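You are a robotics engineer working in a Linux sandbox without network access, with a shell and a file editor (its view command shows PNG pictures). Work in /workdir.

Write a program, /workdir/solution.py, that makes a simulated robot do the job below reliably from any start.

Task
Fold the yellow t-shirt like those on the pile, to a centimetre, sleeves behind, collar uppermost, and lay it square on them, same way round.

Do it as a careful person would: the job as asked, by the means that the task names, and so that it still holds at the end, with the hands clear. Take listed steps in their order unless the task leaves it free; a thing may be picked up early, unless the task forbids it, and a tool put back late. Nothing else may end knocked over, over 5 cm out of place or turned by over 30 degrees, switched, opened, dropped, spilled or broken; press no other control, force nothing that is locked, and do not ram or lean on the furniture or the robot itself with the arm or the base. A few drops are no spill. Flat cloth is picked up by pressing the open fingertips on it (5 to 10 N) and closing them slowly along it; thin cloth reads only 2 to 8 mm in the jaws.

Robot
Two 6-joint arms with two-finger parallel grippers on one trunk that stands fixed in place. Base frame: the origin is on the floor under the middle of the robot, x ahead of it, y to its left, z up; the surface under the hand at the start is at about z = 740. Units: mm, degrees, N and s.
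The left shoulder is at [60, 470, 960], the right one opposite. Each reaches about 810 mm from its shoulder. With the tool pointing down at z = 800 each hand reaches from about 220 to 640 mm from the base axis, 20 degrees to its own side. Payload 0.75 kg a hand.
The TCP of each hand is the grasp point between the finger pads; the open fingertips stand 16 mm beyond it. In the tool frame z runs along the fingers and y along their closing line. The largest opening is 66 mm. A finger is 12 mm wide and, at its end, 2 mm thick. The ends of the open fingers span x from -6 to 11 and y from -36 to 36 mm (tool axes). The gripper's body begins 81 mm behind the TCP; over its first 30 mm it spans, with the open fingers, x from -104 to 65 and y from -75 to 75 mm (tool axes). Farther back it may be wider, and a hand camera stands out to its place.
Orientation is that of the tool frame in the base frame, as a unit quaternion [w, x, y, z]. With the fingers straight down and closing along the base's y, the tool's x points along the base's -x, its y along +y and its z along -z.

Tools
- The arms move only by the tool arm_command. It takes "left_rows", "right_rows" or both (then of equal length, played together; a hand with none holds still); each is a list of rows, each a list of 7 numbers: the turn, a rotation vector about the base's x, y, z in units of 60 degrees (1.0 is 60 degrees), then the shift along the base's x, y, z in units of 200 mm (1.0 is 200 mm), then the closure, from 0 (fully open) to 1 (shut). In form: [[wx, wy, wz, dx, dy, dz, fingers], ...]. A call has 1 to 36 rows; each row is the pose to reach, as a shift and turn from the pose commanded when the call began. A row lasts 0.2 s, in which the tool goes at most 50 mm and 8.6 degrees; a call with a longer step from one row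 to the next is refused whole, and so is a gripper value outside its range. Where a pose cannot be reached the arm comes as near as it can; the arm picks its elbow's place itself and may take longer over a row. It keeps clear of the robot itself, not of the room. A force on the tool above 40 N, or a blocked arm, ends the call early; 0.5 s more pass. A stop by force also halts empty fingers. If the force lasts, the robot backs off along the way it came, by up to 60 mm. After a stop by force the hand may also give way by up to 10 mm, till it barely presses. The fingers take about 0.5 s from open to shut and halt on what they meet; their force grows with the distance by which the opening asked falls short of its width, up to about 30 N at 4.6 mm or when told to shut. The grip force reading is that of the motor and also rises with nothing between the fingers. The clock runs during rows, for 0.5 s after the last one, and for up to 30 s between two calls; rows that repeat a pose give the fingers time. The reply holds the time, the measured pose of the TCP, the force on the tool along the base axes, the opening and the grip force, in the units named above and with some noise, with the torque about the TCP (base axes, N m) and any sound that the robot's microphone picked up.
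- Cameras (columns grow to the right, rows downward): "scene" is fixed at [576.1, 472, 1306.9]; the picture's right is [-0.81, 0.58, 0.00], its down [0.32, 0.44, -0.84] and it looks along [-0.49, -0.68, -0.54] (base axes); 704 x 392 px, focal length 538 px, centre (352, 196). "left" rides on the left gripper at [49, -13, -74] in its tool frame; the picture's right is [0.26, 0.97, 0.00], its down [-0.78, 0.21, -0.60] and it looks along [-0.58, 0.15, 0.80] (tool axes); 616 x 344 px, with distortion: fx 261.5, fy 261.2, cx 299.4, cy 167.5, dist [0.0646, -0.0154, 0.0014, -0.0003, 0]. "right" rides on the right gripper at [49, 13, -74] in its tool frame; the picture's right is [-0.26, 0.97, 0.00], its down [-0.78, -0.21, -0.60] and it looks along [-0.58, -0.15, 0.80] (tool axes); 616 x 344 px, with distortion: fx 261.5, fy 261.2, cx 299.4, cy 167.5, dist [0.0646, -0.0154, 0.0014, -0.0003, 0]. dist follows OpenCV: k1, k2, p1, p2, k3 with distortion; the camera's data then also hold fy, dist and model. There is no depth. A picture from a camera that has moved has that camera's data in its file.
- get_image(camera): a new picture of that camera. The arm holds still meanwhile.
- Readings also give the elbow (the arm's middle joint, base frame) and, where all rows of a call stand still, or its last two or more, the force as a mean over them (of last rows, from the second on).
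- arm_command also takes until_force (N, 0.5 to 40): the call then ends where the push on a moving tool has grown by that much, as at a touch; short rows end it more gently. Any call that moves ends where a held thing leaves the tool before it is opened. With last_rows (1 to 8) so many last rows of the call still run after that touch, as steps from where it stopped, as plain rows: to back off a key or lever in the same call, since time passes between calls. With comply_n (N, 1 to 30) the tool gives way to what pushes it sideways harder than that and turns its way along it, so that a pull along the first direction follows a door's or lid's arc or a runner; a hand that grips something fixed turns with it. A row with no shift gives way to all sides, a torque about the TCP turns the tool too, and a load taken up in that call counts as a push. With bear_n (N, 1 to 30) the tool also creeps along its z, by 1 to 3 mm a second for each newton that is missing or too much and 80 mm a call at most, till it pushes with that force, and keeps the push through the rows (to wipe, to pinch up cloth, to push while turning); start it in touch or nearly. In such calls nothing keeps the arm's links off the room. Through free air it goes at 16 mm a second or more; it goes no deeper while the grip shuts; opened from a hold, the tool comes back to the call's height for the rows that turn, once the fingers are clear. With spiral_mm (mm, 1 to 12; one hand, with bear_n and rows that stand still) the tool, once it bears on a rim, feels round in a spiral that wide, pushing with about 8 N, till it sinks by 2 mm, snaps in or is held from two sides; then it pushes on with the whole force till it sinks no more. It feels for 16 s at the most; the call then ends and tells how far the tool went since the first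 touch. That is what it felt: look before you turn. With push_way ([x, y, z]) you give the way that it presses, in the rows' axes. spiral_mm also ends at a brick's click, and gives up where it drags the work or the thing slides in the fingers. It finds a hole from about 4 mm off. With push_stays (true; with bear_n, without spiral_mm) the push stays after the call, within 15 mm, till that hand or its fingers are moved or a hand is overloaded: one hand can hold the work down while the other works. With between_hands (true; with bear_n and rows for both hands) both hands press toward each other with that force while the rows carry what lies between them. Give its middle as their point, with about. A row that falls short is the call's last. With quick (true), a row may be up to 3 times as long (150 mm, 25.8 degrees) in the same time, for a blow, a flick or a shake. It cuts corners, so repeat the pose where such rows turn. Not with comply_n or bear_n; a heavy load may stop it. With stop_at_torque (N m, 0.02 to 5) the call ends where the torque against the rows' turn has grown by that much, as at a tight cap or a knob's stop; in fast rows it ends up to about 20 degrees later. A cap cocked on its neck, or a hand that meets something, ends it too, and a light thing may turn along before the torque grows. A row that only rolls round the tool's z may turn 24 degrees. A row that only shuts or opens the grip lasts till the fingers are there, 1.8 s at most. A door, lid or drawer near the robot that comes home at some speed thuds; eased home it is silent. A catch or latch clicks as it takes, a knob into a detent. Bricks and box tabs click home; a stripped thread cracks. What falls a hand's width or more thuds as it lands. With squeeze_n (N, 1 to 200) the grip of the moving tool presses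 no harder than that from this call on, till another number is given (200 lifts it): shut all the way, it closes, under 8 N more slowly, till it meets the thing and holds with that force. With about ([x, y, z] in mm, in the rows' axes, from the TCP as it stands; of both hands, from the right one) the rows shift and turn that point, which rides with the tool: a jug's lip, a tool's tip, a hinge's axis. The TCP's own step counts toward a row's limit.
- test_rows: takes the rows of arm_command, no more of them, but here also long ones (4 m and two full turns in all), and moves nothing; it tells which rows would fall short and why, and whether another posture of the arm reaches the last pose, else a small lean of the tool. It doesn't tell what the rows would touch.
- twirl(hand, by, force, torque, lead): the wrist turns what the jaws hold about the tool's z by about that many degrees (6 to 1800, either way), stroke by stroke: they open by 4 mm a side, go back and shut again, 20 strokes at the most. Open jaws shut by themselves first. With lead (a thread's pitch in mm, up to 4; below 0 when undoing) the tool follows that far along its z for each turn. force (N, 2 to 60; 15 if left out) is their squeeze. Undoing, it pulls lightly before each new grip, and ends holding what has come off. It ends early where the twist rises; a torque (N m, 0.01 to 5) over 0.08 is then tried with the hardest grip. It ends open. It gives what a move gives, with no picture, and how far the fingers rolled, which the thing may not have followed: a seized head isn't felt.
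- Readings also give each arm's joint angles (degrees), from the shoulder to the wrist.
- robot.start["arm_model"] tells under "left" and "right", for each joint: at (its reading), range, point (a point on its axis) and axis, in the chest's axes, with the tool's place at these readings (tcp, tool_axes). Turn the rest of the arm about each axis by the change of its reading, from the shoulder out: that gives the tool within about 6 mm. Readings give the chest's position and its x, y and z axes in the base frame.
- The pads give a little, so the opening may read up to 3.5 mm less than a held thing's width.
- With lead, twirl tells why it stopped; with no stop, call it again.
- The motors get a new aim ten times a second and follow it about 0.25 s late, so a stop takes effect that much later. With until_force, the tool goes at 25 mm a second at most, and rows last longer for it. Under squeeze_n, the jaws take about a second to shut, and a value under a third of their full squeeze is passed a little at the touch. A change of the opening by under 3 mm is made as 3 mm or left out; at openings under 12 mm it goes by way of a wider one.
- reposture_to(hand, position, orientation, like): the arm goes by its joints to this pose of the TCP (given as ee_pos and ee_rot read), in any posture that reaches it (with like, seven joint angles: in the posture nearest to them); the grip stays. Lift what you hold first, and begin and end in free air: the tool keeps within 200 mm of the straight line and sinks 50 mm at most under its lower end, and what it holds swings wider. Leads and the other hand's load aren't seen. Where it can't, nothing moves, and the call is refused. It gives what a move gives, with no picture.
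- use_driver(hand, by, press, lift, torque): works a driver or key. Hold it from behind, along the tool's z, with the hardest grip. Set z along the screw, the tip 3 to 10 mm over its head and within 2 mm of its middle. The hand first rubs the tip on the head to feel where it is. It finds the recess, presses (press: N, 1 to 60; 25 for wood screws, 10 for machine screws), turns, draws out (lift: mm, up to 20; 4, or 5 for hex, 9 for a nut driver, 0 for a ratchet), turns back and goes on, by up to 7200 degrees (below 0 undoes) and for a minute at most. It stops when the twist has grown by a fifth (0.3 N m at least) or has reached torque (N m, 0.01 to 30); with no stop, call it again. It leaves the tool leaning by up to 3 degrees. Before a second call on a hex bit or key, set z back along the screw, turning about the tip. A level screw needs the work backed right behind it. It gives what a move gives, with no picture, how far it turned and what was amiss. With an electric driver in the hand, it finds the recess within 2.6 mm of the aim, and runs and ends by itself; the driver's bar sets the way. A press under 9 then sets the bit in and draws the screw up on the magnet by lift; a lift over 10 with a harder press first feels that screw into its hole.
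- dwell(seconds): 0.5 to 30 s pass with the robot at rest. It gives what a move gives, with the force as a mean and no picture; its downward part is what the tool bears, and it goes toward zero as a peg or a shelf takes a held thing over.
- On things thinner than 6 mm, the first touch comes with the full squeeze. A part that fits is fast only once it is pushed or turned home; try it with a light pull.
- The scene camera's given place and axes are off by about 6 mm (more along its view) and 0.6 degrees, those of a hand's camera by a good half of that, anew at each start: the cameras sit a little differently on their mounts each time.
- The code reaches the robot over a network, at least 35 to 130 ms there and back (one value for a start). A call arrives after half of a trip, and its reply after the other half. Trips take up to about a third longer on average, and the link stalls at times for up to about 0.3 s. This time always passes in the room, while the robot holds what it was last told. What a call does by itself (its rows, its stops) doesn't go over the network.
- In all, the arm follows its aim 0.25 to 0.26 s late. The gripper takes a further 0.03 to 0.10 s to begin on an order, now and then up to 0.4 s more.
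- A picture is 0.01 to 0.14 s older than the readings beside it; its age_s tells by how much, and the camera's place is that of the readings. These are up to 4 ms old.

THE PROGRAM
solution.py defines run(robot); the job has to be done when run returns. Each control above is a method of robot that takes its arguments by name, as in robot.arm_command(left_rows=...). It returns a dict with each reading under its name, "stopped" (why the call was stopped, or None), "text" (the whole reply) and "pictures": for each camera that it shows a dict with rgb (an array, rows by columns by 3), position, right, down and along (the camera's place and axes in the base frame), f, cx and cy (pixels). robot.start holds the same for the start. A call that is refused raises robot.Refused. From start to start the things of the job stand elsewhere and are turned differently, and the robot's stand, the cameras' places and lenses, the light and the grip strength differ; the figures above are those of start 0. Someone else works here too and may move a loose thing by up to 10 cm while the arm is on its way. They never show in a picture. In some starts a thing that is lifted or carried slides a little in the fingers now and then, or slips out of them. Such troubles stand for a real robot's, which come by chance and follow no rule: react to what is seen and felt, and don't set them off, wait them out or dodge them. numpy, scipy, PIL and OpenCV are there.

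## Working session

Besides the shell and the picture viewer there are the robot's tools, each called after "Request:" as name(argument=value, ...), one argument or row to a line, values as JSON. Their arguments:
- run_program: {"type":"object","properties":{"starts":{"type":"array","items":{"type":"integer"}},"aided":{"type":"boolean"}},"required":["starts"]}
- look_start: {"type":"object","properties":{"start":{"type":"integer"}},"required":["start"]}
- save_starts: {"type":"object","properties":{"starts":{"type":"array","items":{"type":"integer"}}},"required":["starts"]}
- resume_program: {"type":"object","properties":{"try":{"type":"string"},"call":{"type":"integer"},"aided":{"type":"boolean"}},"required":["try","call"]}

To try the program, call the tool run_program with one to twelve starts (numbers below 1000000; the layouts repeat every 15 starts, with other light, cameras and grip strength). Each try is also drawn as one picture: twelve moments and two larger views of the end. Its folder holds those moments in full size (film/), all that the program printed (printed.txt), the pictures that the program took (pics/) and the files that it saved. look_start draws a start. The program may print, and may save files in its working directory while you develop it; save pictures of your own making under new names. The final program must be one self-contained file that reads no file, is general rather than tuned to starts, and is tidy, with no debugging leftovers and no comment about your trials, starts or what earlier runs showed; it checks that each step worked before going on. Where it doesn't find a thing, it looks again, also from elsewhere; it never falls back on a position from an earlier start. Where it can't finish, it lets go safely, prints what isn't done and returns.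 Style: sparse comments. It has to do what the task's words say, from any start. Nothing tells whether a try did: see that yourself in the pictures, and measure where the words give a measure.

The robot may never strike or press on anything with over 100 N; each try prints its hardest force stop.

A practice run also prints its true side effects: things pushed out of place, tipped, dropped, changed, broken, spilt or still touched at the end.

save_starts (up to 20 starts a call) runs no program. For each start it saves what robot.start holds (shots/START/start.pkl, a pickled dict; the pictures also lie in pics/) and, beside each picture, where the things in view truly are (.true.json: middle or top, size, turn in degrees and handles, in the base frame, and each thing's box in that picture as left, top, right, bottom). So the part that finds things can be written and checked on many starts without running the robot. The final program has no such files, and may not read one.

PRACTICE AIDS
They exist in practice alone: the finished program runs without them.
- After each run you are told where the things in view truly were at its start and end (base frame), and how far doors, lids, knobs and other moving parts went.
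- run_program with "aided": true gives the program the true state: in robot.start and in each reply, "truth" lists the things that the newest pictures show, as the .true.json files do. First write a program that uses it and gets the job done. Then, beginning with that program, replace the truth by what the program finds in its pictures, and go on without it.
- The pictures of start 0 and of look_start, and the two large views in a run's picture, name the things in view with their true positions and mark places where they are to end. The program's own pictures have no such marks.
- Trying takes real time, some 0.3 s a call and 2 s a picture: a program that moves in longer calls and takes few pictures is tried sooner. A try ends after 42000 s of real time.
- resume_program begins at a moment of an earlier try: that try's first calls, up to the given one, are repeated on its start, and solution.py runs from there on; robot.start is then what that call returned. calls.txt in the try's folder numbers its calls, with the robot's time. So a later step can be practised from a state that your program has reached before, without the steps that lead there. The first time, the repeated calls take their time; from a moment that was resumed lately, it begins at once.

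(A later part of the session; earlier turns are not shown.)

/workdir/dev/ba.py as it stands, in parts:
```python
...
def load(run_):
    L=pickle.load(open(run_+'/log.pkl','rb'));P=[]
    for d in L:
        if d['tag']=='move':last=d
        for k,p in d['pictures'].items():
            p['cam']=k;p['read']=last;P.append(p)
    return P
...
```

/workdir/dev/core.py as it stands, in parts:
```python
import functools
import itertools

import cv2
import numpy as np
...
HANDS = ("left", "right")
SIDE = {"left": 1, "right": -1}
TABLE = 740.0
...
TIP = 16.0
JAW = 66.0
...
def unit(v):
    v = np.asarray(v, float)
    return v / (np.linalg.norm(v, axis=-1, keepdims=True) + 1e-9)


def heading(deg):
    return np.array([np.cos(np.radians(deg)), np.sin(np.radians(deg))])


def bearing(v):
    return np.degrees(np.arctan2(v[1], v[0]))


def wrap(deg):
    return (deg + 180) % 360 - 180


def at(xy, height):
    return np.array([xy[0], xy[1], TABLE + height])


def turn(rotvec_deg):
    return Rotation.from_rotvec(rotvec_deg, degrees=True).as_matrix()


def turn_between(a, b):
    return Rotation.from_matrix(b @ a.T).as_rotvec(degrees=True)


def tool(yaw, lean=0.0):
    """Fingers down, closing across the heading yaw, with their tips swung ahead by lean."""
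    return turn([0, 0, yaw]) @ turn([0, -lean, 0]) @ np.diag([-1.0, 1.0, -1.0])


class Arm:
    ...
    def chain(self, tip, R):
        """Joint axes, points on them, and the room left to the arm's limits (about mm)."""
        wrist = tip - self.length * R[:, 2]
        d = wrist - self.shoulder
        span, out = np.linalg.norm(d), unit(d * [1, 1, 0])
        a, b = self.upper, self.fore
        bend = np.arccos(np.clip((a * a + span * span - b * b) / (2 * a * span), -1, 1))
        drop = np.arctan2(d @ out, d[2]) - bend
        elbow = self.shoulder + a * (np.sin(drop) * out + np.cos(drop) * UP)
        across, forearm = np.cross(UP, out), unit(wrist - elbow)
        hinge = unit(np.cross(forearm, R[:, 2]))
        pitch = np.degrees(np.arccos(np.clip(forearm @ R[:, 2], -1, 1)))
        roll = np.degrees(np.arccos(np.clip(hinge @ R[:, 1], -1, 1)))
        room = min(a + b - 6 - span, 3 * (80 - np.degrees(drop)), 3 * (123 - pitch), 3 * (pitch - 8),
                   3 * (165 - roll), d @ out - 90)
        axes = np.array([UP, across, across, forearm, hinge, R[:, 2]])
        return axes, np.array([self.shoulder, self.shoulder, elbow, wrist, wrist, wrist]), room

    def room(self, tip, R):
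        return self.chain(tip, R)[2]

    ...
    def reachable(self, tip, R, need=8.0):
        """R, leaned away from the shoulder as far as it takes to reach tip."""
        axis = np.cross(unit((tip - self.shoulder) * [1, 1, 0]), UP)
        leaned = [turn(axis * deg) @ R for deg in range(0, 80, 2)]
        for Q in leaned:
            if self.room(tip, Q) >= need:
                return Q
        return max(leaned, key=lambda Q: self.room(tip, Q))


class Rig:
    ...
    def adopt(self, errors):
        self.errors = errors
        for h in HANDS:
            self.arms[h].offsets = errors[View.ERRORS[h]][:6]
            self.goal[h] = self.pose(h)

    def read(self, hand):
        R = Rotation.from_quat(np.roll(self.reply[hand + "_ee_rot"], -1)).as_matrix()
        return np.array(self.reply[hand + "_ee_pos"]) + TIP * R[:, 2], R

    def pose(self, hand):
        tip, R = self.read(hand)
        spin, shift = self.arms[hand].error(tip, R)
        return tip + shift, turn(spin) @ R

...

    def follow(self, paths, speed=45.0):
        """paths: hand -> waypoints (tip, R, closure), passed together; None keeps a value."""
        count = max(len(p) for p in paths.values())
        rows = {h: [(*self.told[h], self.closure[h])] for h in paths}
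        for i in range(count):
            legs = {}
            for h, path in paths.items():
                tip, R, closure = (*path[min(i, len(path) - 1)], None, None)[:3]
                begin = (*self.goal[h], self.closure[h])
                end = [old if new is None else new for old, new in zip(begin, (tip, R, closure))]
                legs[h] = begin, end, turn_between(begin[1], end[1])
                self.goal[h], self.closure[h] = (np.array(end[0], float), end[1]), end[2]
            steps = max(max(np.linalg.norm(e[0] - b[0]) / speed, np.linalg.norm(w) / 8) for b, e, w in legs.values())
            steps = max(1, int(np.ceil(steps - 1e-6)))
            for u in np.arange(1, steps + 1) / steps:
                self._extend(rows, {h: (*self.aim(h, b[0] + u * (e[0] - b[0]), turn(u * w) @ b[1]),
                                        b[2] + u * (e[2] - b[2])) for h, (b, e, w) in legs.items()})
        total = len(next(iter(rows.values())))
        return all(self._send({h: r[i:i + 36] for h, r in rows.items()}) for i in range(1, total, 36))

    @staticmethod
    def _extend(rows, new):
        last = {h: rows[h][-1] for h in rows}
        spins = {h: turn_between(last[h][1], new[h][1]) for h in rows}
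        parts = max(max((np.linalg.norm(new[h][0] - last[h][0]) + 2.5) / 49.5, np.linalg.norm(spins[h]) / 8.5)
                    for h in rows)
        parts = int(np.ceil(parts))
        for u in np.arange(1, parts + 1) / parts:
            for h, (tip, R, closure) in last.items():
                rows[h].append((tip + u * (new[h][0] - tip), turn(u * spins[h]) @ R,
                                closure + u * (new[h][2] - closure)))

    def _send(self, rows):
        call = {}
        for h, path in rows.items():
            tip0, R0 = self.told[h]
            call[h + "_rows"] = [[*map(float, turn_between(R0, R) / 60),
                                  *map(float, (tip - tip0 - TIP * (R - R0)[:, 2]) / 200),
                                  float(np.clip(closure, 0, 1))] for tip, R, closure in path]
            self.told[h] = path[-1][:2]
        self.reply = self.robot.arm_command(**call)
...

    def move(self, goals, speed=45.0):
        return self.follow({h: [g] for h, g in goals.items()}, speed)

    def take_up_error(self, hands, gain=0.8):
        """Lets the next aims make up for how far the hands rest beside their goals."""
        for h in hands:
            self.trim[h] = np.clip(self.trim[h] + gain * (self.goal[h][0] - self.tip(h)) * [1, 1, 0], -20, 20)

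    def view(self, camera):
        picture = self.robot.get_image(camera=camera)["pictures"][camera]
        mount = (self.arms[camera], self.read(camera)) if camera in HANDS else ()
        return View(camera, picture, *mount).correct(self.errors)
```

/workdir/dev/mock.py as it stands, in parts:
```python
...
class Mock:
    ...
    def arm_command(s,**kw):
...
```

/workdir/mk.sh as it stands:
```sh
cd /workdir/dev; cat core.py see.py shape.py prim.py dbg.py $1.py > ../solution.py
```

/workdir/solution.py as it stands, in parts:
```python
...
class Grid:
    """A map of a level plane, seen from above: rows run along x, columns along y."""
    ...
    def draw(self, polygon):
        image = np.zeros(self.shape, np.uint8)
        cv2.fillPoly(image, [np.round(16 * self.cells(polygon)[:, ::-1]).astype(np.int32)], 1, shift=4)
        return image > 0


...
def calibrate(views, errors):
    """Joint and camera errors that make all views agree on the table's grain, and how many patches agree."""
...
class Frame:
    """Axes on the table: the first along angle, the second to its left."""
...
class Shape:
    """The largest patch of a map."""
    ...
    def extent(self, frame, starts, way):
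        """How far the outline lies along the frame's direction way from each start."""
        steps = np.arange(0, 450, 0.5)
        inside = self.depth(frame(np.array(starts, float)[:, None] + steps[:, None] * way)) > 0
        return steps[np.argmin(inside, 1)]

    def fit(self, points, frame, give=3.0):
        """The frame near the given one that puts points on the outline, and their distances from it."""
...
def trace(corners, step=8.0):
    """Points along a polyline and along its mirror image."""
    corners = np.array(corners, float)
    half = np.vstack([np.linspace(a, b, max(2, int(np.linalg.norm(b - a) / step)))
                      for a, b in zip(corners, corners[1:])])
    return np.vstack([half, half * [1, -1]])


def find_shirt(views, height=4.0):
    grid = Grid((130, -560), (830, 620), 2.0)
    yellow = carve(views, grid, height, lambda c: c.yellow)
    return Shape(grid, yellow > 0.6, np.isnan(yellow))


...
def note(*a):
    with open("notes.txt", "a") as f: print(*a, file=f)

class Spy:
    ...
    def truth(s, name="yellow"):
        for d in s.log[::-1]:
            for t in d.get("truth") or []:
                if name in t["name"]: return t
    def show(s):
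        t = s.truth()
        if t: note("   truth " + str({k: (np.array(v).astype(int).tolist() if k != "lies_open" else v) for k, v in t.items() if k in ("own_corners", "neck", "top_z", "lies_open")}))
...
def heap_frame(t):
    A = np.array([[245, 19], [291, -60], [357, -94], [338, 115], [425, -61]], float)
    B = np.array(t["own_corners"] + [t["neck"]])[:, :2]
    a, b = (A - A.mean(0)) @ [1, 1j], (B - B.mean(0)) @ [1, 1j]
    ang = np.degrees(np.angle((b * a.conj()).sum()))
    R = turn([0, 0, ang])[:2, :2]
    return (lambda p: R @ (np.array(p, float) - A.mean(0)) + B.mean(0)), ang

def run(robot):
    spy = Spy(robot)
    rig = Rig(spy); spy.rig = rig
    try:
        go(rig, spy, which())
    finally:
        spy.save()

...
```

View /workdir/tmp/a.png

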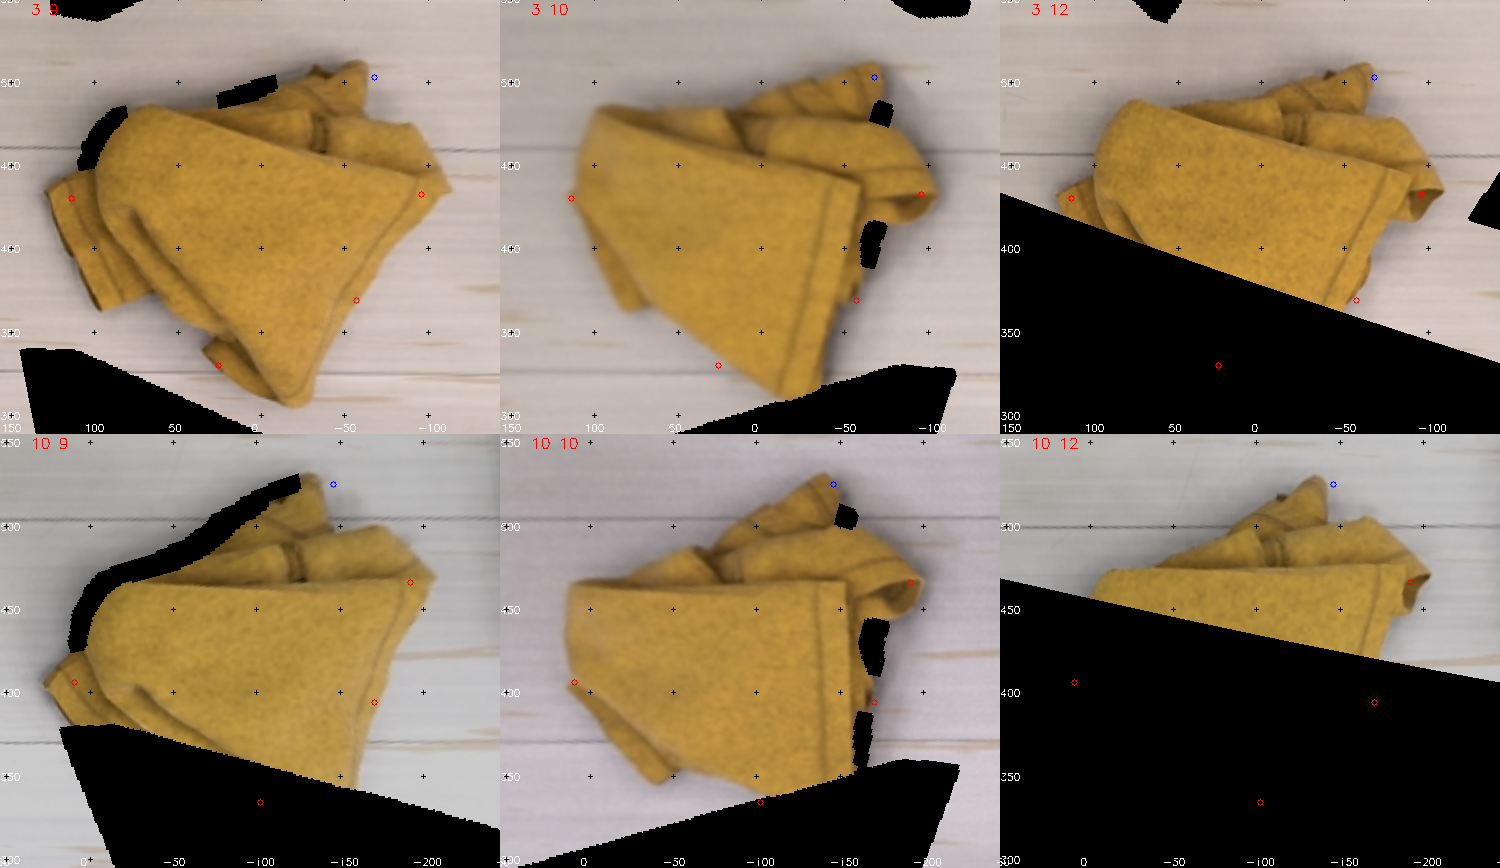

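View /workdir/tmp/b.png

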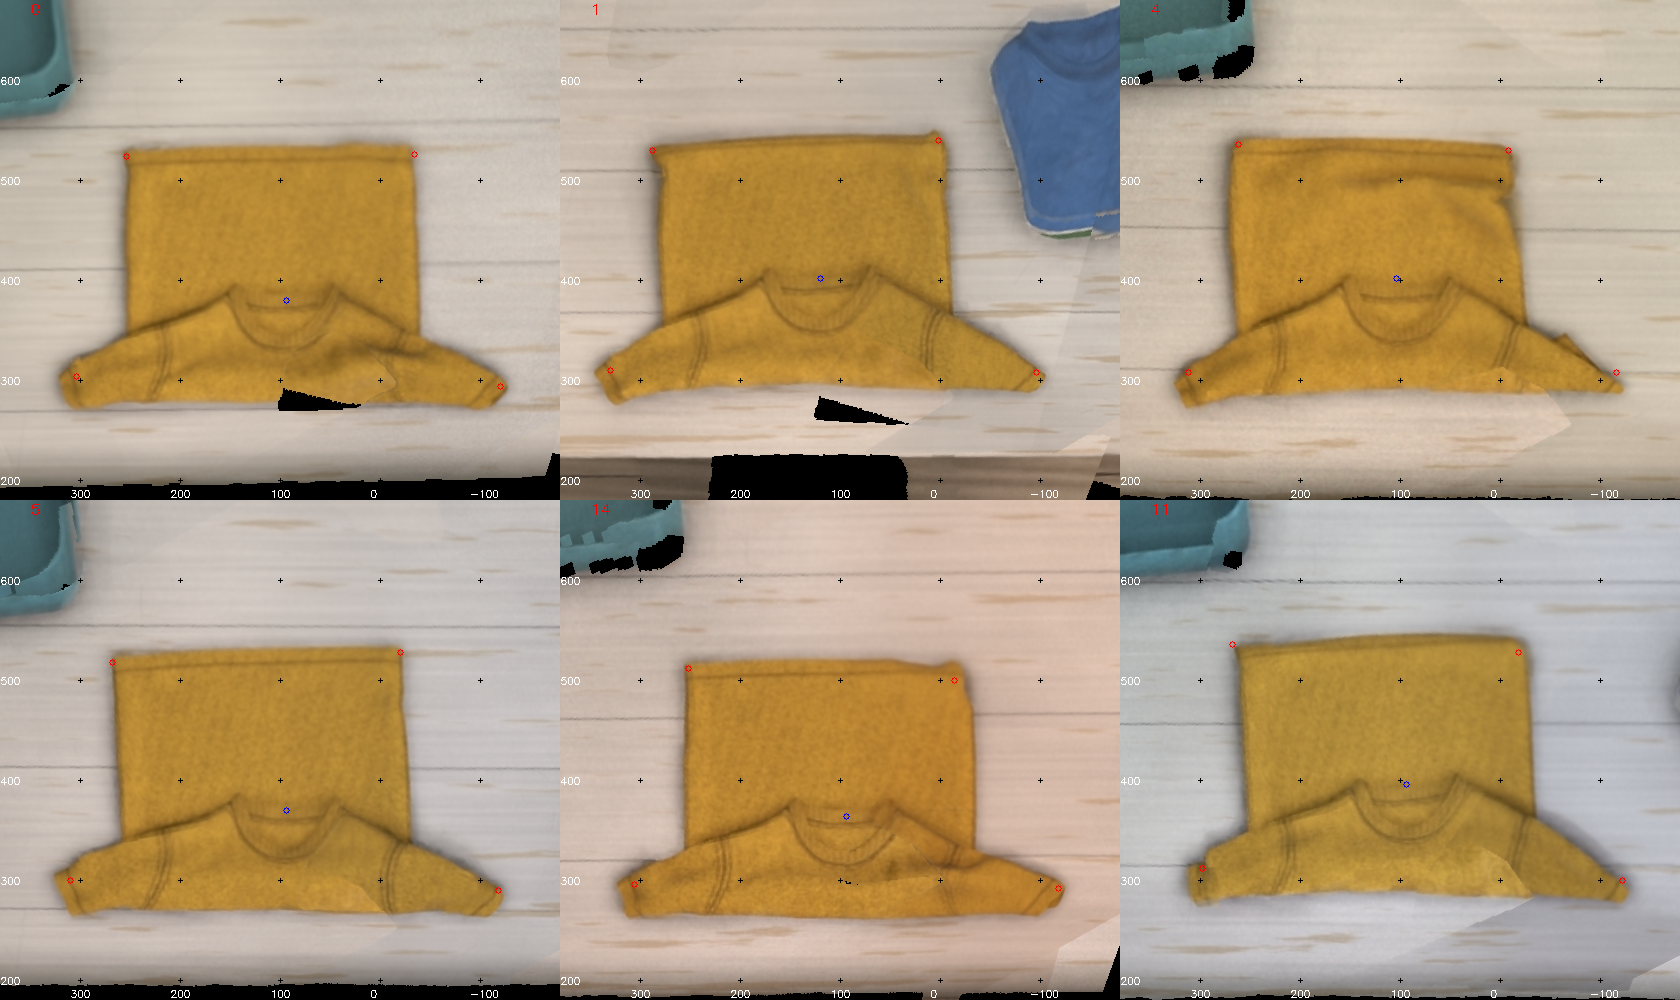

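```bash
cd /workdir; python - <<'E'
s=open('dev/core.py').read()
a=s.index("    def follow(self");b=s.index("    def move(self")
s=s[:a]+'''    def follow(self, paths, speed=45.0):
        """paths: hand -> waypoints (tip, R, closure), passed together; None keeps a value. False if stopped."""
        aims, closure = [], dict(self.closure)
        for i in range(max(map(len, paths.values()))):
            legs = {}
            for h, path in paths.items():
                begin = (*self.goal[h], closure[h])
                given = (*path[min(i, len(path) - 1)], None, None)
                end = [old if new is None else new for old, new in zip(begin, given)]
                legs[h] = begin, end, turn_between(begin[1], end[1])
                self.goal[h], closure[h] = (np.array(end[0], float), end[1]), end[2]
            steps = max(max(np.linalg.norm(e[0] - b[0]) / speed, np.linalg.norm(w) / 8) for b, e, w in legs.values())
            for u in np.linspace(0, 1, max(1, int(np.ceil(steps - 1e-6))) + 1)[1:]:
                aims.append({h: (*self.aim(h, b[0] + u * (e[0] - b[0]), turn(u * w) @ b[1]), b[2] + u * (e[2] - b[2]))
                             for h, (b, e, w) in legs.items()})
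        while aims:
            rows, reached = self._rows(aims)
            done = self._send(rows)
            if self.reply["stopped"]:
                for h in paths:
                    self.goal[h], self.trim[h] = self.pose(h), np.zeros(3)
                return False
            aims = aims[max(1, reached[done - 1]):]
        return True

    def _rows(self, aims):
        """The next call's rows, in steps short enough, and how many aims each row has reached."""
        rows, reached = [{h: (*self.told[h], self.closure[h]) for h in aims[0]}], []
        for count, aim in enumerate(aims):
            last = rows[-1]
            spins = {h: turn_between(last[h][1], aim[h][1]) for h in aim}
            parts = int(np.ceil(max(max((np.linalg.norm(aim[h][0] - last[h][0]) + 2.5) / 49.5,
                                        np.linalg.norm(spins[h]) / 8.5) for h in aim)))
            for u in np.linspace(0, 1, parts + 1)[1:]:
                rows.append({h: (tip + u * (aim[h][0] - tip), turn(u * spins[h]) @ R, c + u * (aim[h][2] - c))
                             for h, (tip, R, c) in last.items()})
                reached.append(count + (u == 1))
        return rows[1:37], reached

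    def _send(self, rows):
        """Plays the rows and tells how many of them were done."""
        call = {}
        for h in rows[0]:
            tip0, R0 = self.told[h]
            call[h + "_rows"] = [[*map(float, turn_between(R0, R) / 60),
                                  *map(float, (tip - tip0 - TIP * (R - R0)[:, 2]) / 200),
                                  float(np.clip(closure, 0, 1))] for tip, R, closure in (row[h] for row in rows)]
        self.reply = self.robot.arm_command(**call)
        cut = re.search(r"(?:stopped in|out of reach).*?row (\\d+)", self.reply["text"])
        done = int(np.clip(int(cut.group(1)), 1, len(rows))) if cut else len(rows)
        for h, (tip, R, closure) in rows[done - 1].items():
            self.told[h] = self.read(h) if cut or self.reply["stopped"] else (tip, R)
            self.closure[h] = closure
        return done

'''+s[b:]
s=s.replace("import itertools\n","import itertools\nimport re\n")
s=s.replace("for deg in range(0, 80, 2)]","for deg in range(0, 62, 2)]")
open('dev/core.py','w').write(s)
E
grep -h "STOPPED\|out of reach" runs/00[3-8]*/printed.txt runs/00[78]*/notes.txt | cut -c1-230 | sort | uniq | head -20
```

```text
   !! right hand out of reach, approached as far as the arm can: row 1 (row 1: joint 2 at its end (1 is at the shoulder); short by 12.0 mm and 3.0 degrees)
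   !! right hand out of reach, approached as far as the arm can: row 2 (row 2: joint 2 at its end (1 is at the shoulder); short by 7.0 mm and 1.0 degrees)
   !! right hand out of reach, approached as far as the arm can: row 3 (row 3: the arm can't take that pose from this posture; short by 5.0 mm and 7.0 degrees)
   !! right hand out of reach, approached as far as the arm can: row 5 (row 5: joint 2 at its end (1 is at the shoulder); short by 13.0 mm and 2.0 degrees)
   STOPPED stopped in row 10 (right hand): the held thing left the tool; the commanded pose is now the measured one
   STOPPED stopped in row 13 (right hand): the held thing left the tool; the commanded pose is now the measured one
   STOPPED stopped in row 2 (right hand): the force on the tool passed its limit at 40 N (the readings are from after the stop); the commanded pose is now the measured one
```

```bash
cd /workdir; grep -c "_rows" dev/core.py; cat > dev/prim.py <<'E'


def upright(arm, tip, across, lean=0.0, room=12.0):
    """A reachable tool pose whose fingertips are level and close along the heading across."""
    out = bearing(tip - arm.shoulder)
    yaw = out + wrap(2 * (across + 90 - out)) / 2
    options = [tool(yaw, deg) for deg in np.arange(lean, 48, 2.0)]
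    return max(options, key=lambda R: min(arm.room(tip, R), room))


class Grip:
    """A pinch at the cloth's edge. The inner finger stands at spot while the outer one sweeps inward to it."""

    def __init__(self, arm, spot, inward, gap=36.0, lean=0.0):
        self.arm, self.spot, self.angle, self.gap = arm, np.array(spot, float), inward, gap
        self.R = upright(arm, at(spot, 0), inward, lean)

    def tip(self, opening, height):
        return at(self.spot - heading(self.angle) * opening / 2, height)


def pinch(rig, grips, depth=6.0, rows=3, hover=100.0):
    rig.move({h: (g.tip(g.gap, hover), g.R, 1 - g.gap / JAW) for h, g in grips.items()})
    rig.follow({h: [(g.tip(g.gap, 45),)] for h, g in grips.items()}, 30)
    rig.take_up_error(grips)
    rig.follow({h: [(g.tip(g.gap, z),) for z in (18, 4, -depth, -depth)] for h, g in grips.items()})
    paths = {}
    for h, g in grips.items():
        low = max(-depth, rig.tip(h)[2] - TABLE - 11)
        paths[h] = [(g.tip(opening, low), turn([0, 0, 0.6 * (-1) ** i]) @ g.R, 1 - opening / JAW)
                    for i, opening in enumerate(np.linspace(g.gap, 0, rows + 1)[1:])]
        paths[h] += [(g.tip(0, z), g.R) for z in (low + 2, low + 4, low + 11, 28)]
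    done = rig.follow(paths)
    for h in grips:
        rig.trim[h] = np.zeros(3)
    return done


def arc(start, end, rise, land, R0, R1):
    """Waypoints of half an ellipse over the table."""
    spin = turn_between(R0, R1)
    count = int(np.clip(np.linalg.norm(end - start) / 30, 4, 10))
    return [(at(start + (end - start) * (1 - np.cos(a)) / 2, 28 + (land - 28) * a / np.pi + rise * np.sin(a)),
             turn(a / np.pi * spin) @ R0) for a in np.linspace(0, np.pi, count + 2)[1:-1]]


def let_go(end, height, way, R, brush=1.0):
    """Waypoints that open the jaws and stroke the pinched cloth down along way."""
    steps = ((0, 0, 1), (6, 0, 0.8), (13, 0, 0.6), (13 + 10 * brush, 1, 0.6), (13 + 24 * brush, 6, 0.6),
             (13 + 28 * brush, 45, 0.6), (13 + 28 * brush, 90, 0.6))
    return [(at(end + ahead * way, height + up), R, closure) for ahead, up, closure in steps]


def peer(hand, target, yaw, tilt=10.0, distance=350.0):
    """The open hand's pose that shows target between its fingers, from tilt off the vertical."""
    R = tool(yaw, tilt - 29) @ turn([0, 0, 15 * SIDE[hand]])
    sight = unit(R @ [-49, 13 * SIDE[hand], 90])
    return target - distance * sight, R, 0


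def look(rig, poses):
    rig.move(poses)
    return [rig.view(h) for h in poses]


def survey(rig, F, middle=190, both=True):
    """Views of the work from both sides, then from above its near end."""
    views = look(rig, {h: peer(h, at(F((middle, SIDE[h] * 40)), 0), F.angle - 90 * SIDE[h], 24, 370) for h in HANDS})
    if both:
        near = "left" if F((50, 0))[1] > -20 else "right"
        far = HANDS[near == "left"]
        views += look(rig, {near: peer(near, at(F((100, 0)), 0), F.angle, 8, 340),
                            far: peer(far, at(F((130, SIDE[far] * 170)), 0), F.angle - 60 * SIDE[far], 28, 380)})
    return views
E
cat > dev/e6.py <<'E'

FLAT = np.vstack([trace([(12, 0), (10, 25), (0, 47), (40, 115)]), trace([(180, 143), (260, 144)]), trace([(384, 80), (384, 0)])])
WORK = {0:(225,0,0),1:(218,110,0),2:(245,180,-16),3:(225,30,-2),4:(225,0,0),5:(225,10,0),6:(250,28,0),7:(225,10,0),8:(235,110,-12),9:(260,205,-26),10:(230,0,0),11:(225,5,0),12:(235,105,-12),13:(225,0,0),14:(225,0,0)}
Y1 = {0:0,1:160,2:180,3:40,4:0,5:20,6:80,7:60,8:110,9:190,10:0,11:60,12:110,13:30,14:0}

def start_up(rig, spy, heap, pile):
    views = look(rig, {"left": (at((270, 330), 340), tool(0, -20), 0), "right": (at((280, -330), 340), tool(0, -20), 0)}) + [rig.view("scene")]
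    views += look(rig, {"left": (at((480, 330), 280), tool(-100, -15), 0), "right": peer("right", at(pile, 60), 90, 25, 300)})
    views += look(rig, {"left": peer("left", at(heap, 20), -10, 5, 250), "right": peer("right", at(pile, 60), 0, 0, 260)})
    views += look(rig, {"left": peer("left", at(heap, 20), -90, 35, 280), "right": peer("right", at(heap, 20), 90, 35, 280)})
    errors, n = calibrate(views, rig.errors); note("cal", n, np.round(errors, 1))
    rig.adopt(errors)

def untuck_plan(rig, shirt, F, h, kind):
    s = SIDE[h]; P = lambda u, w: F((u, s * w)); arm = rig.arms[h]
    if kind == 1:
        u = 200 - shirt.extent(F, [(200, s * 112)], [-1, 0])[0] + 20
        g = Grip(arm, P(u, 108), F.angle - s * 25); path = [(u + 5, 100, 65), (u + 8, 80, 85), (u + 8, 55, 55), (u + 5, 50, 22), (u, 80, 18), (u, 108, 14)]; way = heading(F.angle + 180 - s * 25)
    elif kind == 3:
        u = 120 - shirt.extent(F, [(120, s * 150)], [-1, 0])[0] + 20
        g = Grip(arm, P(u, 143), F.angle - s * 30); path = [(u, 135, 65), (u, 115, 85), (u, 90, 55), (u, 85, 22), (u, 115, 18), (u, 143, 14)]; way = heading(F.angle + 180 - s * 30)
    elif kind == 2:
        w = shirt.extent(F, [(100, 0)], [0, s])[0] - 15
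        g = Grip(arm, P(100, w), F.angle - s * 90); path = [(100, w - 8, 60), (100, w - 25, 70), (100, w - 50, 50), (100, w - 55, 28), (100, w - 30, 22), (100, w - 5, 18)]; way = s * F.axes[1]
    elif kind == 4:
        w = shirt.extent(F, [(195, 0)], [0, s])[0] - 20
        g = Grip(arm, P(192, w), F.angle - s * 90); path = [(190, w - 10, 60), (190, w - 40, 75), (190, w - 70, 50), (190, w - 75, 25), (191, w - 35, 20), (192, w, 14)]; way = s * F.axes[1]
    R = g.R
    return g, [(at(P(u, w), z), R) for u, w, z in path] + let_go(P(*path[-1][:2]), path[-1][2], way, R, 0.5)

def side_fold(rig, F, spots, tilt, land=18):
    """spots: hand -> (u, w, inward offset, material w)"""
    grips = {h: Grip(rig.arms[h], F((u, SIDE[h] * w)), F.angle - SIDE[h] * (90 + a)) for h, (u, w, a, wm) in spots.items()}
    pinch(rig, grips)
    for i, (h, (u, w, a, wm)) in enumerate(spots.items()):
        s = SIDE[h]; w1 = 2 * 90 - wm + 6
        end = F((u - np.tan(np.radians(tilt)) * (wm - w1), s * w1)); g = grips[h]
        R = upright(g.arm, at(end, 20), g.angle)
        rig.follow({h: arc(g.spot, end, max(0.3 * (wm - w1), 18), land + 4 * i, g.R, R)})
        rig.take_up_error([h])
        rig.follow({h: let_go(end, land + 4 * i, -s * F.axes[1], R) + [(at(end + s * 150 * F.axes[1], 200),)]})
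        rig.trim[h] = np.zeros(3)

def go(rig, spy, k):
    V = {15: dict(U=(1, 3), H=0, d=5, tg=25, tu=115, tp=25), 18: dict(U=(2, 4), H=0, d=8, tg=35, tu=130, tp=25), 19: dict(U=(3, 1), H=0, d=8, tg=25, tu=130, tp=0),
         20: dict(U=(4, 2), H=0, d=5, tg=35, tu=115, tp=0), 22: dict(U=None, H=1, d=0, tg=30, tu=120, tp=25), 25: dict(U=(1, 2), H=1, d=0, tg=30, tu=120, tp=35),
         26: dict(U=(2, 3), H=1, d=0, tg=40, tu=120, tp=35), 28: dict(U=(3, 4), H=1, d=0, tg=30, tu=105, tp=25), 29: dict(U=215, H=0, d=0, tg=30, tu=120, tp=25),
         23: dict(U=270, H=0, d=0, tg=30, tu=120, tp=25), 27: dict(U=None, H=0, d=8, tg=30, tu=120, tp=25), 24: dict(U=(3, 1), H=0, d=6, tg=30, tu=120, tp=15)}[k]
    note(V); lay = k % 15
    t = spy.truth(); Hf, ang = heap_frame(t)
    ref = pickle.load(open("/workdir/tmp/piles.pkl", "rb"))[lay]
    pile = Frame(ref[:2], ref[2])
    start_up(rig, spy, np.array(t["centre"][:2]), pile.origin)
    Hf, ang = heap_frame(spy.truth())
    # S1
    yc = Y1[lay]
    grips = {"left": Grip(rig.arms["left"], Hf((316, 97)), ang + 20, 40, 10), "right": Grip(rig.arms["right"], Hf((372, -84)), ang, 62, 12)}
    for g in grips.values(): g.tip = (lambda g: lambda o, z: at(g.spot, z))(g)
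    rig.move({h: (g.tip(0, 160), g.R) for h, g in grips.items()})
    pinch(rig, grips, rows=4)
    m = (grips["left"].spot + grips["right"].spot) / 2
    Q = {"left": tool(-90, 25), "right": tool(90, 25)}
    ok = rig.follow({h: [(at(m + [0, SIDE[h] * 120], 150), Q[h]), (at((520, yc + SIDE[h] * 180), 330),), (at((590, yc + SIDE[h] * 198), 310),), (None,), (at((560, yc + SIDE[h] * 198), 265),),
                         (at((330, yc + SIDE[h] * 198), 60),), (at((275, yc + SIDE[h] * 198), 20),), (None, None, 0.6), (at((272, yc + SIDE[h] * 215), 24), None, 0.4), (at((275, yc + SIDE[h] * 225), 110),)] for h in HANDS})
    F = Frame((180, yc), 0)
    views = survey(rig, F, 230); spy.show()
    if not ok: print("S1 lost"); return
    shirt = find_shirt(views)
    # S2
    E = Frame((400, shirt.middle[1]), 0)
    hem = shirt.extent(E, [(0, w) for w in (-110, -55, 0, 55, 110)], [1, 0])
    E, gaps = shirt.fit(np.vstack([trace([(-130, 144), (-15, 144)]), trace([(0, 130), (0, 0)])]), Frame(E((np.median(hem), 0)), 0))
    note("flopped", E.origin, E.angle, np.abs(gaps).mean())
    if np.abs(gaps).mean() > 8: print("not open"); return
    grips = {}
    for h in HANDS:
        s = SIDE[h]; c = np.array([-50, s * 94.]); d = unit([1, s])
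        c = c + d * (shirt.extent(E, [c], d)[0] - 24)
        grips[h] = Grip(rig.arms[h], E(c), E.angle + 180 + s * 45, 40)
    rig.move({h: (g.tip(0, 180), g.R) for h, g in grips.items()})
    pinch(rig, grips)
    w = np.linalg.norm(grips["left"].spot - grips["right"].spot) / 2 - 2
    W = Frame(WORK[lay][:2], WORK[lay][2]); m = (grips["left"].spot + grips["right"].spot) / 2
    Q = {h: tool(W.angle - SIDE[h] * 45, 10) for h in HANDS}
    ends = {h: W((368, SIDE[h] * w)) for h in HANDS}
    Rr = {h: upright(rig.arms[h], at(ends[h], 10), W.angle + SIDE[h] * 45) for h in HANDS}
    ok = rig.follow({h: [(at(m + [-80, SIDE[h] * w], 220), Q[h]), (at(W((70, SIDE[h] * w)), 425),), (at(W((-12, SIDE[h] * w)), 425),), (None,), (None,), (at(W((-5, SIDE[h] * w)), 375),),
                         (at(W((305, SIDE[h] * w)), 60), Rr[h]), (at(ends[h], 16),)] for h in HANDS}, 42)
    if not ok:
        rig.follow({h: [(None, None, 0.4)] for h in HANDS}); survey(rig, W); print("S2 lost"); return
    if V["H"]:
        for h in HANDS:
            s = SIDE[h]; end = W((368, s * (186 - w))); R = upright(rig.arms[h], at(end, 15), W.angle + s * 45)
            rig.follow({h: arc(ends[h], end, 18, 16, Rr[h], R) + let_go(end, 16, -s * W.axes[1], R) + [(at(end + s * 150 * W.axes[1], 200),)]})
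    else:
        rig.follow({h: let_go(ends[h], 14, heading(W.angle + SIDE[h] * 45), Rr[h], 0.2) for h in HANDS})
    shirt = find_shirt(survey(rig, W)); spy.show()
    F, gaps = shirt.fit(FLAT, W); note("flat", F.origin, F.angle, np.abs(gaps).mean())
    if np.abs(gaps).mean() > 8: print("not flat"); return
    # untuck
    if isinstance(V["U"], tuple):
        plans = {h: untuck_plan(rig, shirt, F, h, kind) for h, kind in zip(HANDS, V["U"])}
        rig.move({h: (p[0].tip(0, 180), p[0].R) for h, p in plans.items()})
        pinch(rig, {h: p[0] for h, p in plans.items()})
        rig.follow({h: p[1] for h, p in plans.items()})
        shirt = find_shirt(survey(rig, F)); spy.show()
        F, gaps = shirt.fit(FLAT, F); note("flat", F.origin, F.angle, np.abs(gaps).mean())
    elif V["U"]:
        ws = {h: shirt.extent(F, [(V["U"], 0)], [0, SIDE[h]])[0] - 20 for h in HANDS}
        side_fold(rig, F, {h: (V["U"], ws[h], 0, ws[h]) for h in HANDS}, 0, 16)
        shirt = find_shirt(survey(rig, F)); spy.show()
    spots = {}
    for h in HANDS:
        us = np.arange(90, 146, 5.); e = shirt.extent(F, [(u, 0) for u in us], [0, SIDE[h]])
        if e.max() > 203: spots[h] = (118, e[6] - 22, 25, e[6] - 22)
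        elif isinstance(V["U"], int): u = us[e.argmax()]; spots[h] = (u, e.max() - 22, 0, 178)
        else: spots[h] = (115, e[5] - 22, 0, e[5] - 22)
        note(h, e, spots[h])
    side_fold(rig, F, spots, V["d"])
    shirt = find_shirt(survey(rig, F), 8); spy.show()
    note("strip", [shirt.extent(F, [(u, 0) for u in (40, 100, 160, 220, 290, 360)], [0, s]) for s in (1, -1)])
    # half fold
    grips, ends = {}, {}
    for h in HANDS:
        s = SIDE[h]; w = shirt.extent(F, [(355, 0)], [0, s])[0]; l = 200 + shirt.extent(F, [(200, s * (w - 25))], [1, 0])[0]
        grips[h] = Grip(rig.arms[h], F((l - 20, s * (w - 20))), F.angle + 180 + s * 45, 44)
        ends[h] = F((2 * 199 - (l - 20) + 12, s * min(w - 20, 72)))
    rig.move({h: (g.tip(40, 160), g.R) for h, g in grips.items()})
    pinch(rig, grips)
    Rr = {h: tool(F.angle - SIDE[h] * 75, 12) for h in HANDS}
    rig.follow({h: arc(g.spot, ends[h], 105, 32, g.R, Rr[h]) for h, g in grips.items()})
    rig.view("scene")
    rig.take_up_error(HANDS)
    rig.follow({h: let_go(ends[h], 26, -F.axes[0], Rr[h], 0.3) for h in HANDS})
    for h in HANDS: rig.trim[h] = np.zeros(3)
    shirt = find_shirt(survey(rig, F, 120), 14); spy.show()
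    # transfer
    far = 100 + shirt.extent(F, [(100, w) for w in (-50, 0, 50)], [1, 0]); sides = [shirt.extent(F, [(u, 0) for u in (50, 100, 150)], [0, s]) for s in (1, -1)]
    note("packet", far, sides)
    g = Grip(rig.arms["right"], F((far[1] - V["tg"], (sides[0][2] - sides[1][2]) / 2)), F.angle + 180, V["tg"] + 20)
    rig.move({"left": (at((400, 420), 300), tool(-70, 0)), "right": (g.tip(40, 160), g.R)})
    pinch(rig, {"right": g}, 4, 4)
    rig.view("scene")
    Rp = tool(pile.angle + 90, 0); Re = turn(-V["tp"] * np.append(pile.axes[1], 0)) @ Rp
    ok = rig.follow({"right": [(at(g.spot - 30 * F.axes[0], 110),), (at(g.spot - 50 * F.axes[0], 200),), (at(g.spot - 30 * F.axes[0], 280),)]}, 35)
    rig.view("scene"); rig.view("left")
    end = pile((-100 + V["tg"] - 3, 0))
    ok = rig.follow({"right": [(at(pile((V["tu"], 0)), 280), Rp), (None,), (at(pile((V["tu"], 0)), 215),), (at(pile((60, 0)), 195),), (at(pile((-45, 0)), 110), Re), (at(end + 12 * pile.axes[0], 84),)]}, 35)
    rig.view("scene")
    rig.goal["right"] = rig.goal["right"]; rig.take_up_error(["right"])
    rig.follow({"right": let_go(end, 74, -pile.axes[0], Re, 0.4)})
    rig.trim["right"] = np.zeros(3)
    look(rig, {"right": peer("right", at(pile((-30, 0)), 70), pile.angle, 0, 260), "left": peer("left", at(pile.origin, 60), -80, 55, 450)})
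    look(rig, {"right": peer("right", at(pile.origin, 60), pile.angle + 90, 30, 260)})
    rig.view("scene"); spy.show()
E
cat > tmp/dry.py <<'E'
import sys,os,pickle,numpy as np;sys.path[:0]=['/workdir','/workdir/dev']
P={0:(333,-369,-3),1:(544,-160,12),2:(425,-164,2),3:(420,-316,-16),4:(380,-417,6),5:(326,-330,13),6:(506,-248,28),7:(444,-279,27),8:(436,-234,-9),9:(341,-170,-16),10:(504,-377,2),11:(472,-287,31),12:(366,-243,3),13:(457,-324,-31),14:(353,-411,0)}
pickle.dump(P,open('/workdir/tmp/piles.pkl','wb'))
import solution as S
from mock import Mock
os.chdir('/workdir/tmp')
S.calibrate=lambda v,e:(e,0)
def mk(half,F):
    g=S.Grid((130,-560),(830,620),2.0);half=np.array(half,float);m=g.draw(F(np.vstack([half,half[::-1]*[1,-1]])));return S.Shape(g,m,np.zeros_like(m))
for k in map(int,sys.argv[1:]):
    print('==',k)
    S.which=lambda:k;lay=k%15;W=S.Frame(S.WORK[lay][:2],S.WORK[lay][2])
    flat=[(12,0),(0,47),(40,115),(95,222),(165,187),(162,144),(385,144),(385,0)]
    seq=[mk([(0,0),(0,210),(30,220),(70,144),(255,144),(255,0)],S.Frame((275,S.Y1[lay]),0)),mk(flat,W),mk(flat,W),mk([(12,0),(0,47),(25,90),(385,90),(385,0)],W),mk([(12,0),(0,47),(25,90),(199,90),(199,0)],W)]
    if k in(22,27):del seq[1]
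    it=iter(seq);S.find_shirt=lambda *a:next(it)
    m=Mock(lay,S);S.run(m);print(m.st['t'])
E
sh mk.sh e6; python tmp/dry.py 15 18 19 20 22 25 26 28 29 23 27 24 2>&1 | cut -c1-150 | head -80
```

```text
3
== 15
real time 2
125.80000000000008
== 18
real time 2
126.60000000000007
== 19
real time 2
127.80000000000007
== 20
real time 2
126.40000000000006
== 22
   ROOM right 1 [ 369. -317.  828.] -21
   ROOM right 5 [ 354. -325.  831.] -22
real time 1
116.10000000000005
== 25
real time 3
135.10000000000008
== 26
real time 2
132.10000000000008
== 28
real time 2
134.10000000000008
== 29
real time 1
131.00000000000006
== 23
real time 2
132.40000000000006
== 27
real time 1
112.20000000000005
== 24
   ROOM right 0 [334. 156. 782.] -5
   ROOM right 1 [335. 160. 768.] -22
   ROOM right 2 [338. 165. 767.] -29
   ROOM right 3 [341. 172. 767.] -37
   ROOM right 4 [342. 174. 768.] -47
   ROOM right 5 [344. 178. 770.] -57
   ROOM right 6 [345. 181. 771.] -52
   ROOM right 7 [347. 184. 773.] -48
   ROOM right 8 [352. 196. 777.] -49
   ROOM right 9 [354. 199. 815.] -41
   ROOM right 10 [354. 198. 860.] -31
real time 2
131.80000000000007
```

```bash
cd /workdir; python - <<'E'
s=open('dev/core.py').read()
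s=s.replace("for deg in range(0, 62, 2)]","for deg in sorted(range(-30, 62, 2), key=abs)]").replace("3 * (pitch - 8)","3 * (pitch - 12)")
s=s.replace('"""R, leaned away from the shoulder as far as it takes to reach tip."""','"""R, leaned from or to the shoulder as far as it takes to reach tip."""')
s=s.replace("""        leaned = [turn(axis * deg) @ R for deg in sorted(range(-30, 62, 2), key=abs)]
        for Q in leaned:
            if self.room(tip, Q) >= need:
                return Q
        return max(leaned, key=lambda Q: self.room(tip, Q))
""","""        tried = []
        for deg in sorted(range(-30, 62, 2), key=abs):
            Q = turn(axis * deg) @ R
            tried.append((self.room(tip, Q), Q))
            if tried[-1][0] >= need:
                break
        return max(tried, key=lambda t: t[0])[1]
""")
open('dev/core.py','w').write(s)
s=open('dev/prim.py').read()
s=s.replace("""    options = [tool(yaw, deg) for deg in np.arange(lean, 48, 2.0)]
    return max(options, key=lambda R: min(arm.room(tip, R), room))
""","""    for deg in np.arange(lean, 48, 2.0):
        if arm.room(tip, tool(yaw, deg)) >= room:
            return tool(yaw, deg)
    return arm.reachable(tip, tool(yaw, 30 * np.cos(np.radians(yaw - out))), room)
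""")
open('dev/prim.py','w').write(s)
E
sh mk.sh e6; python tmp/dry.py 22 24 23 26 2>&1 | cut -c1-150 | head -40
```

```text
== 22
real time 1
115.70000000000006
== 24
real time 2
130.20000000000007
== 23
real time 1
132.40000000000006
== 26
   ROOM right 0 [ 415. -321.  832.] -32
   ROOM right 6 [ 390. -336.  852.] -16
real time 2
132.30000000000007
```

```bash
cd /workdir; sed -i 's/26: dict(U=(2, 3), H=1, d=0, tg=40, tu=120, tp=35)/26: dict(U=(2, 3), H=1, d=0, tg=40, tu=120, tp=15)/' dev/e6.py; sh mk.sh e6; python tmp/dry.py 26 25 2>&1 | cut -c1-150 | head
```

```text
== 26
real time 2
131.50000000000009
== 25
   ROOM right 0 [ 428. -380.  832.] -8
real time 2
135.30000000000007
```

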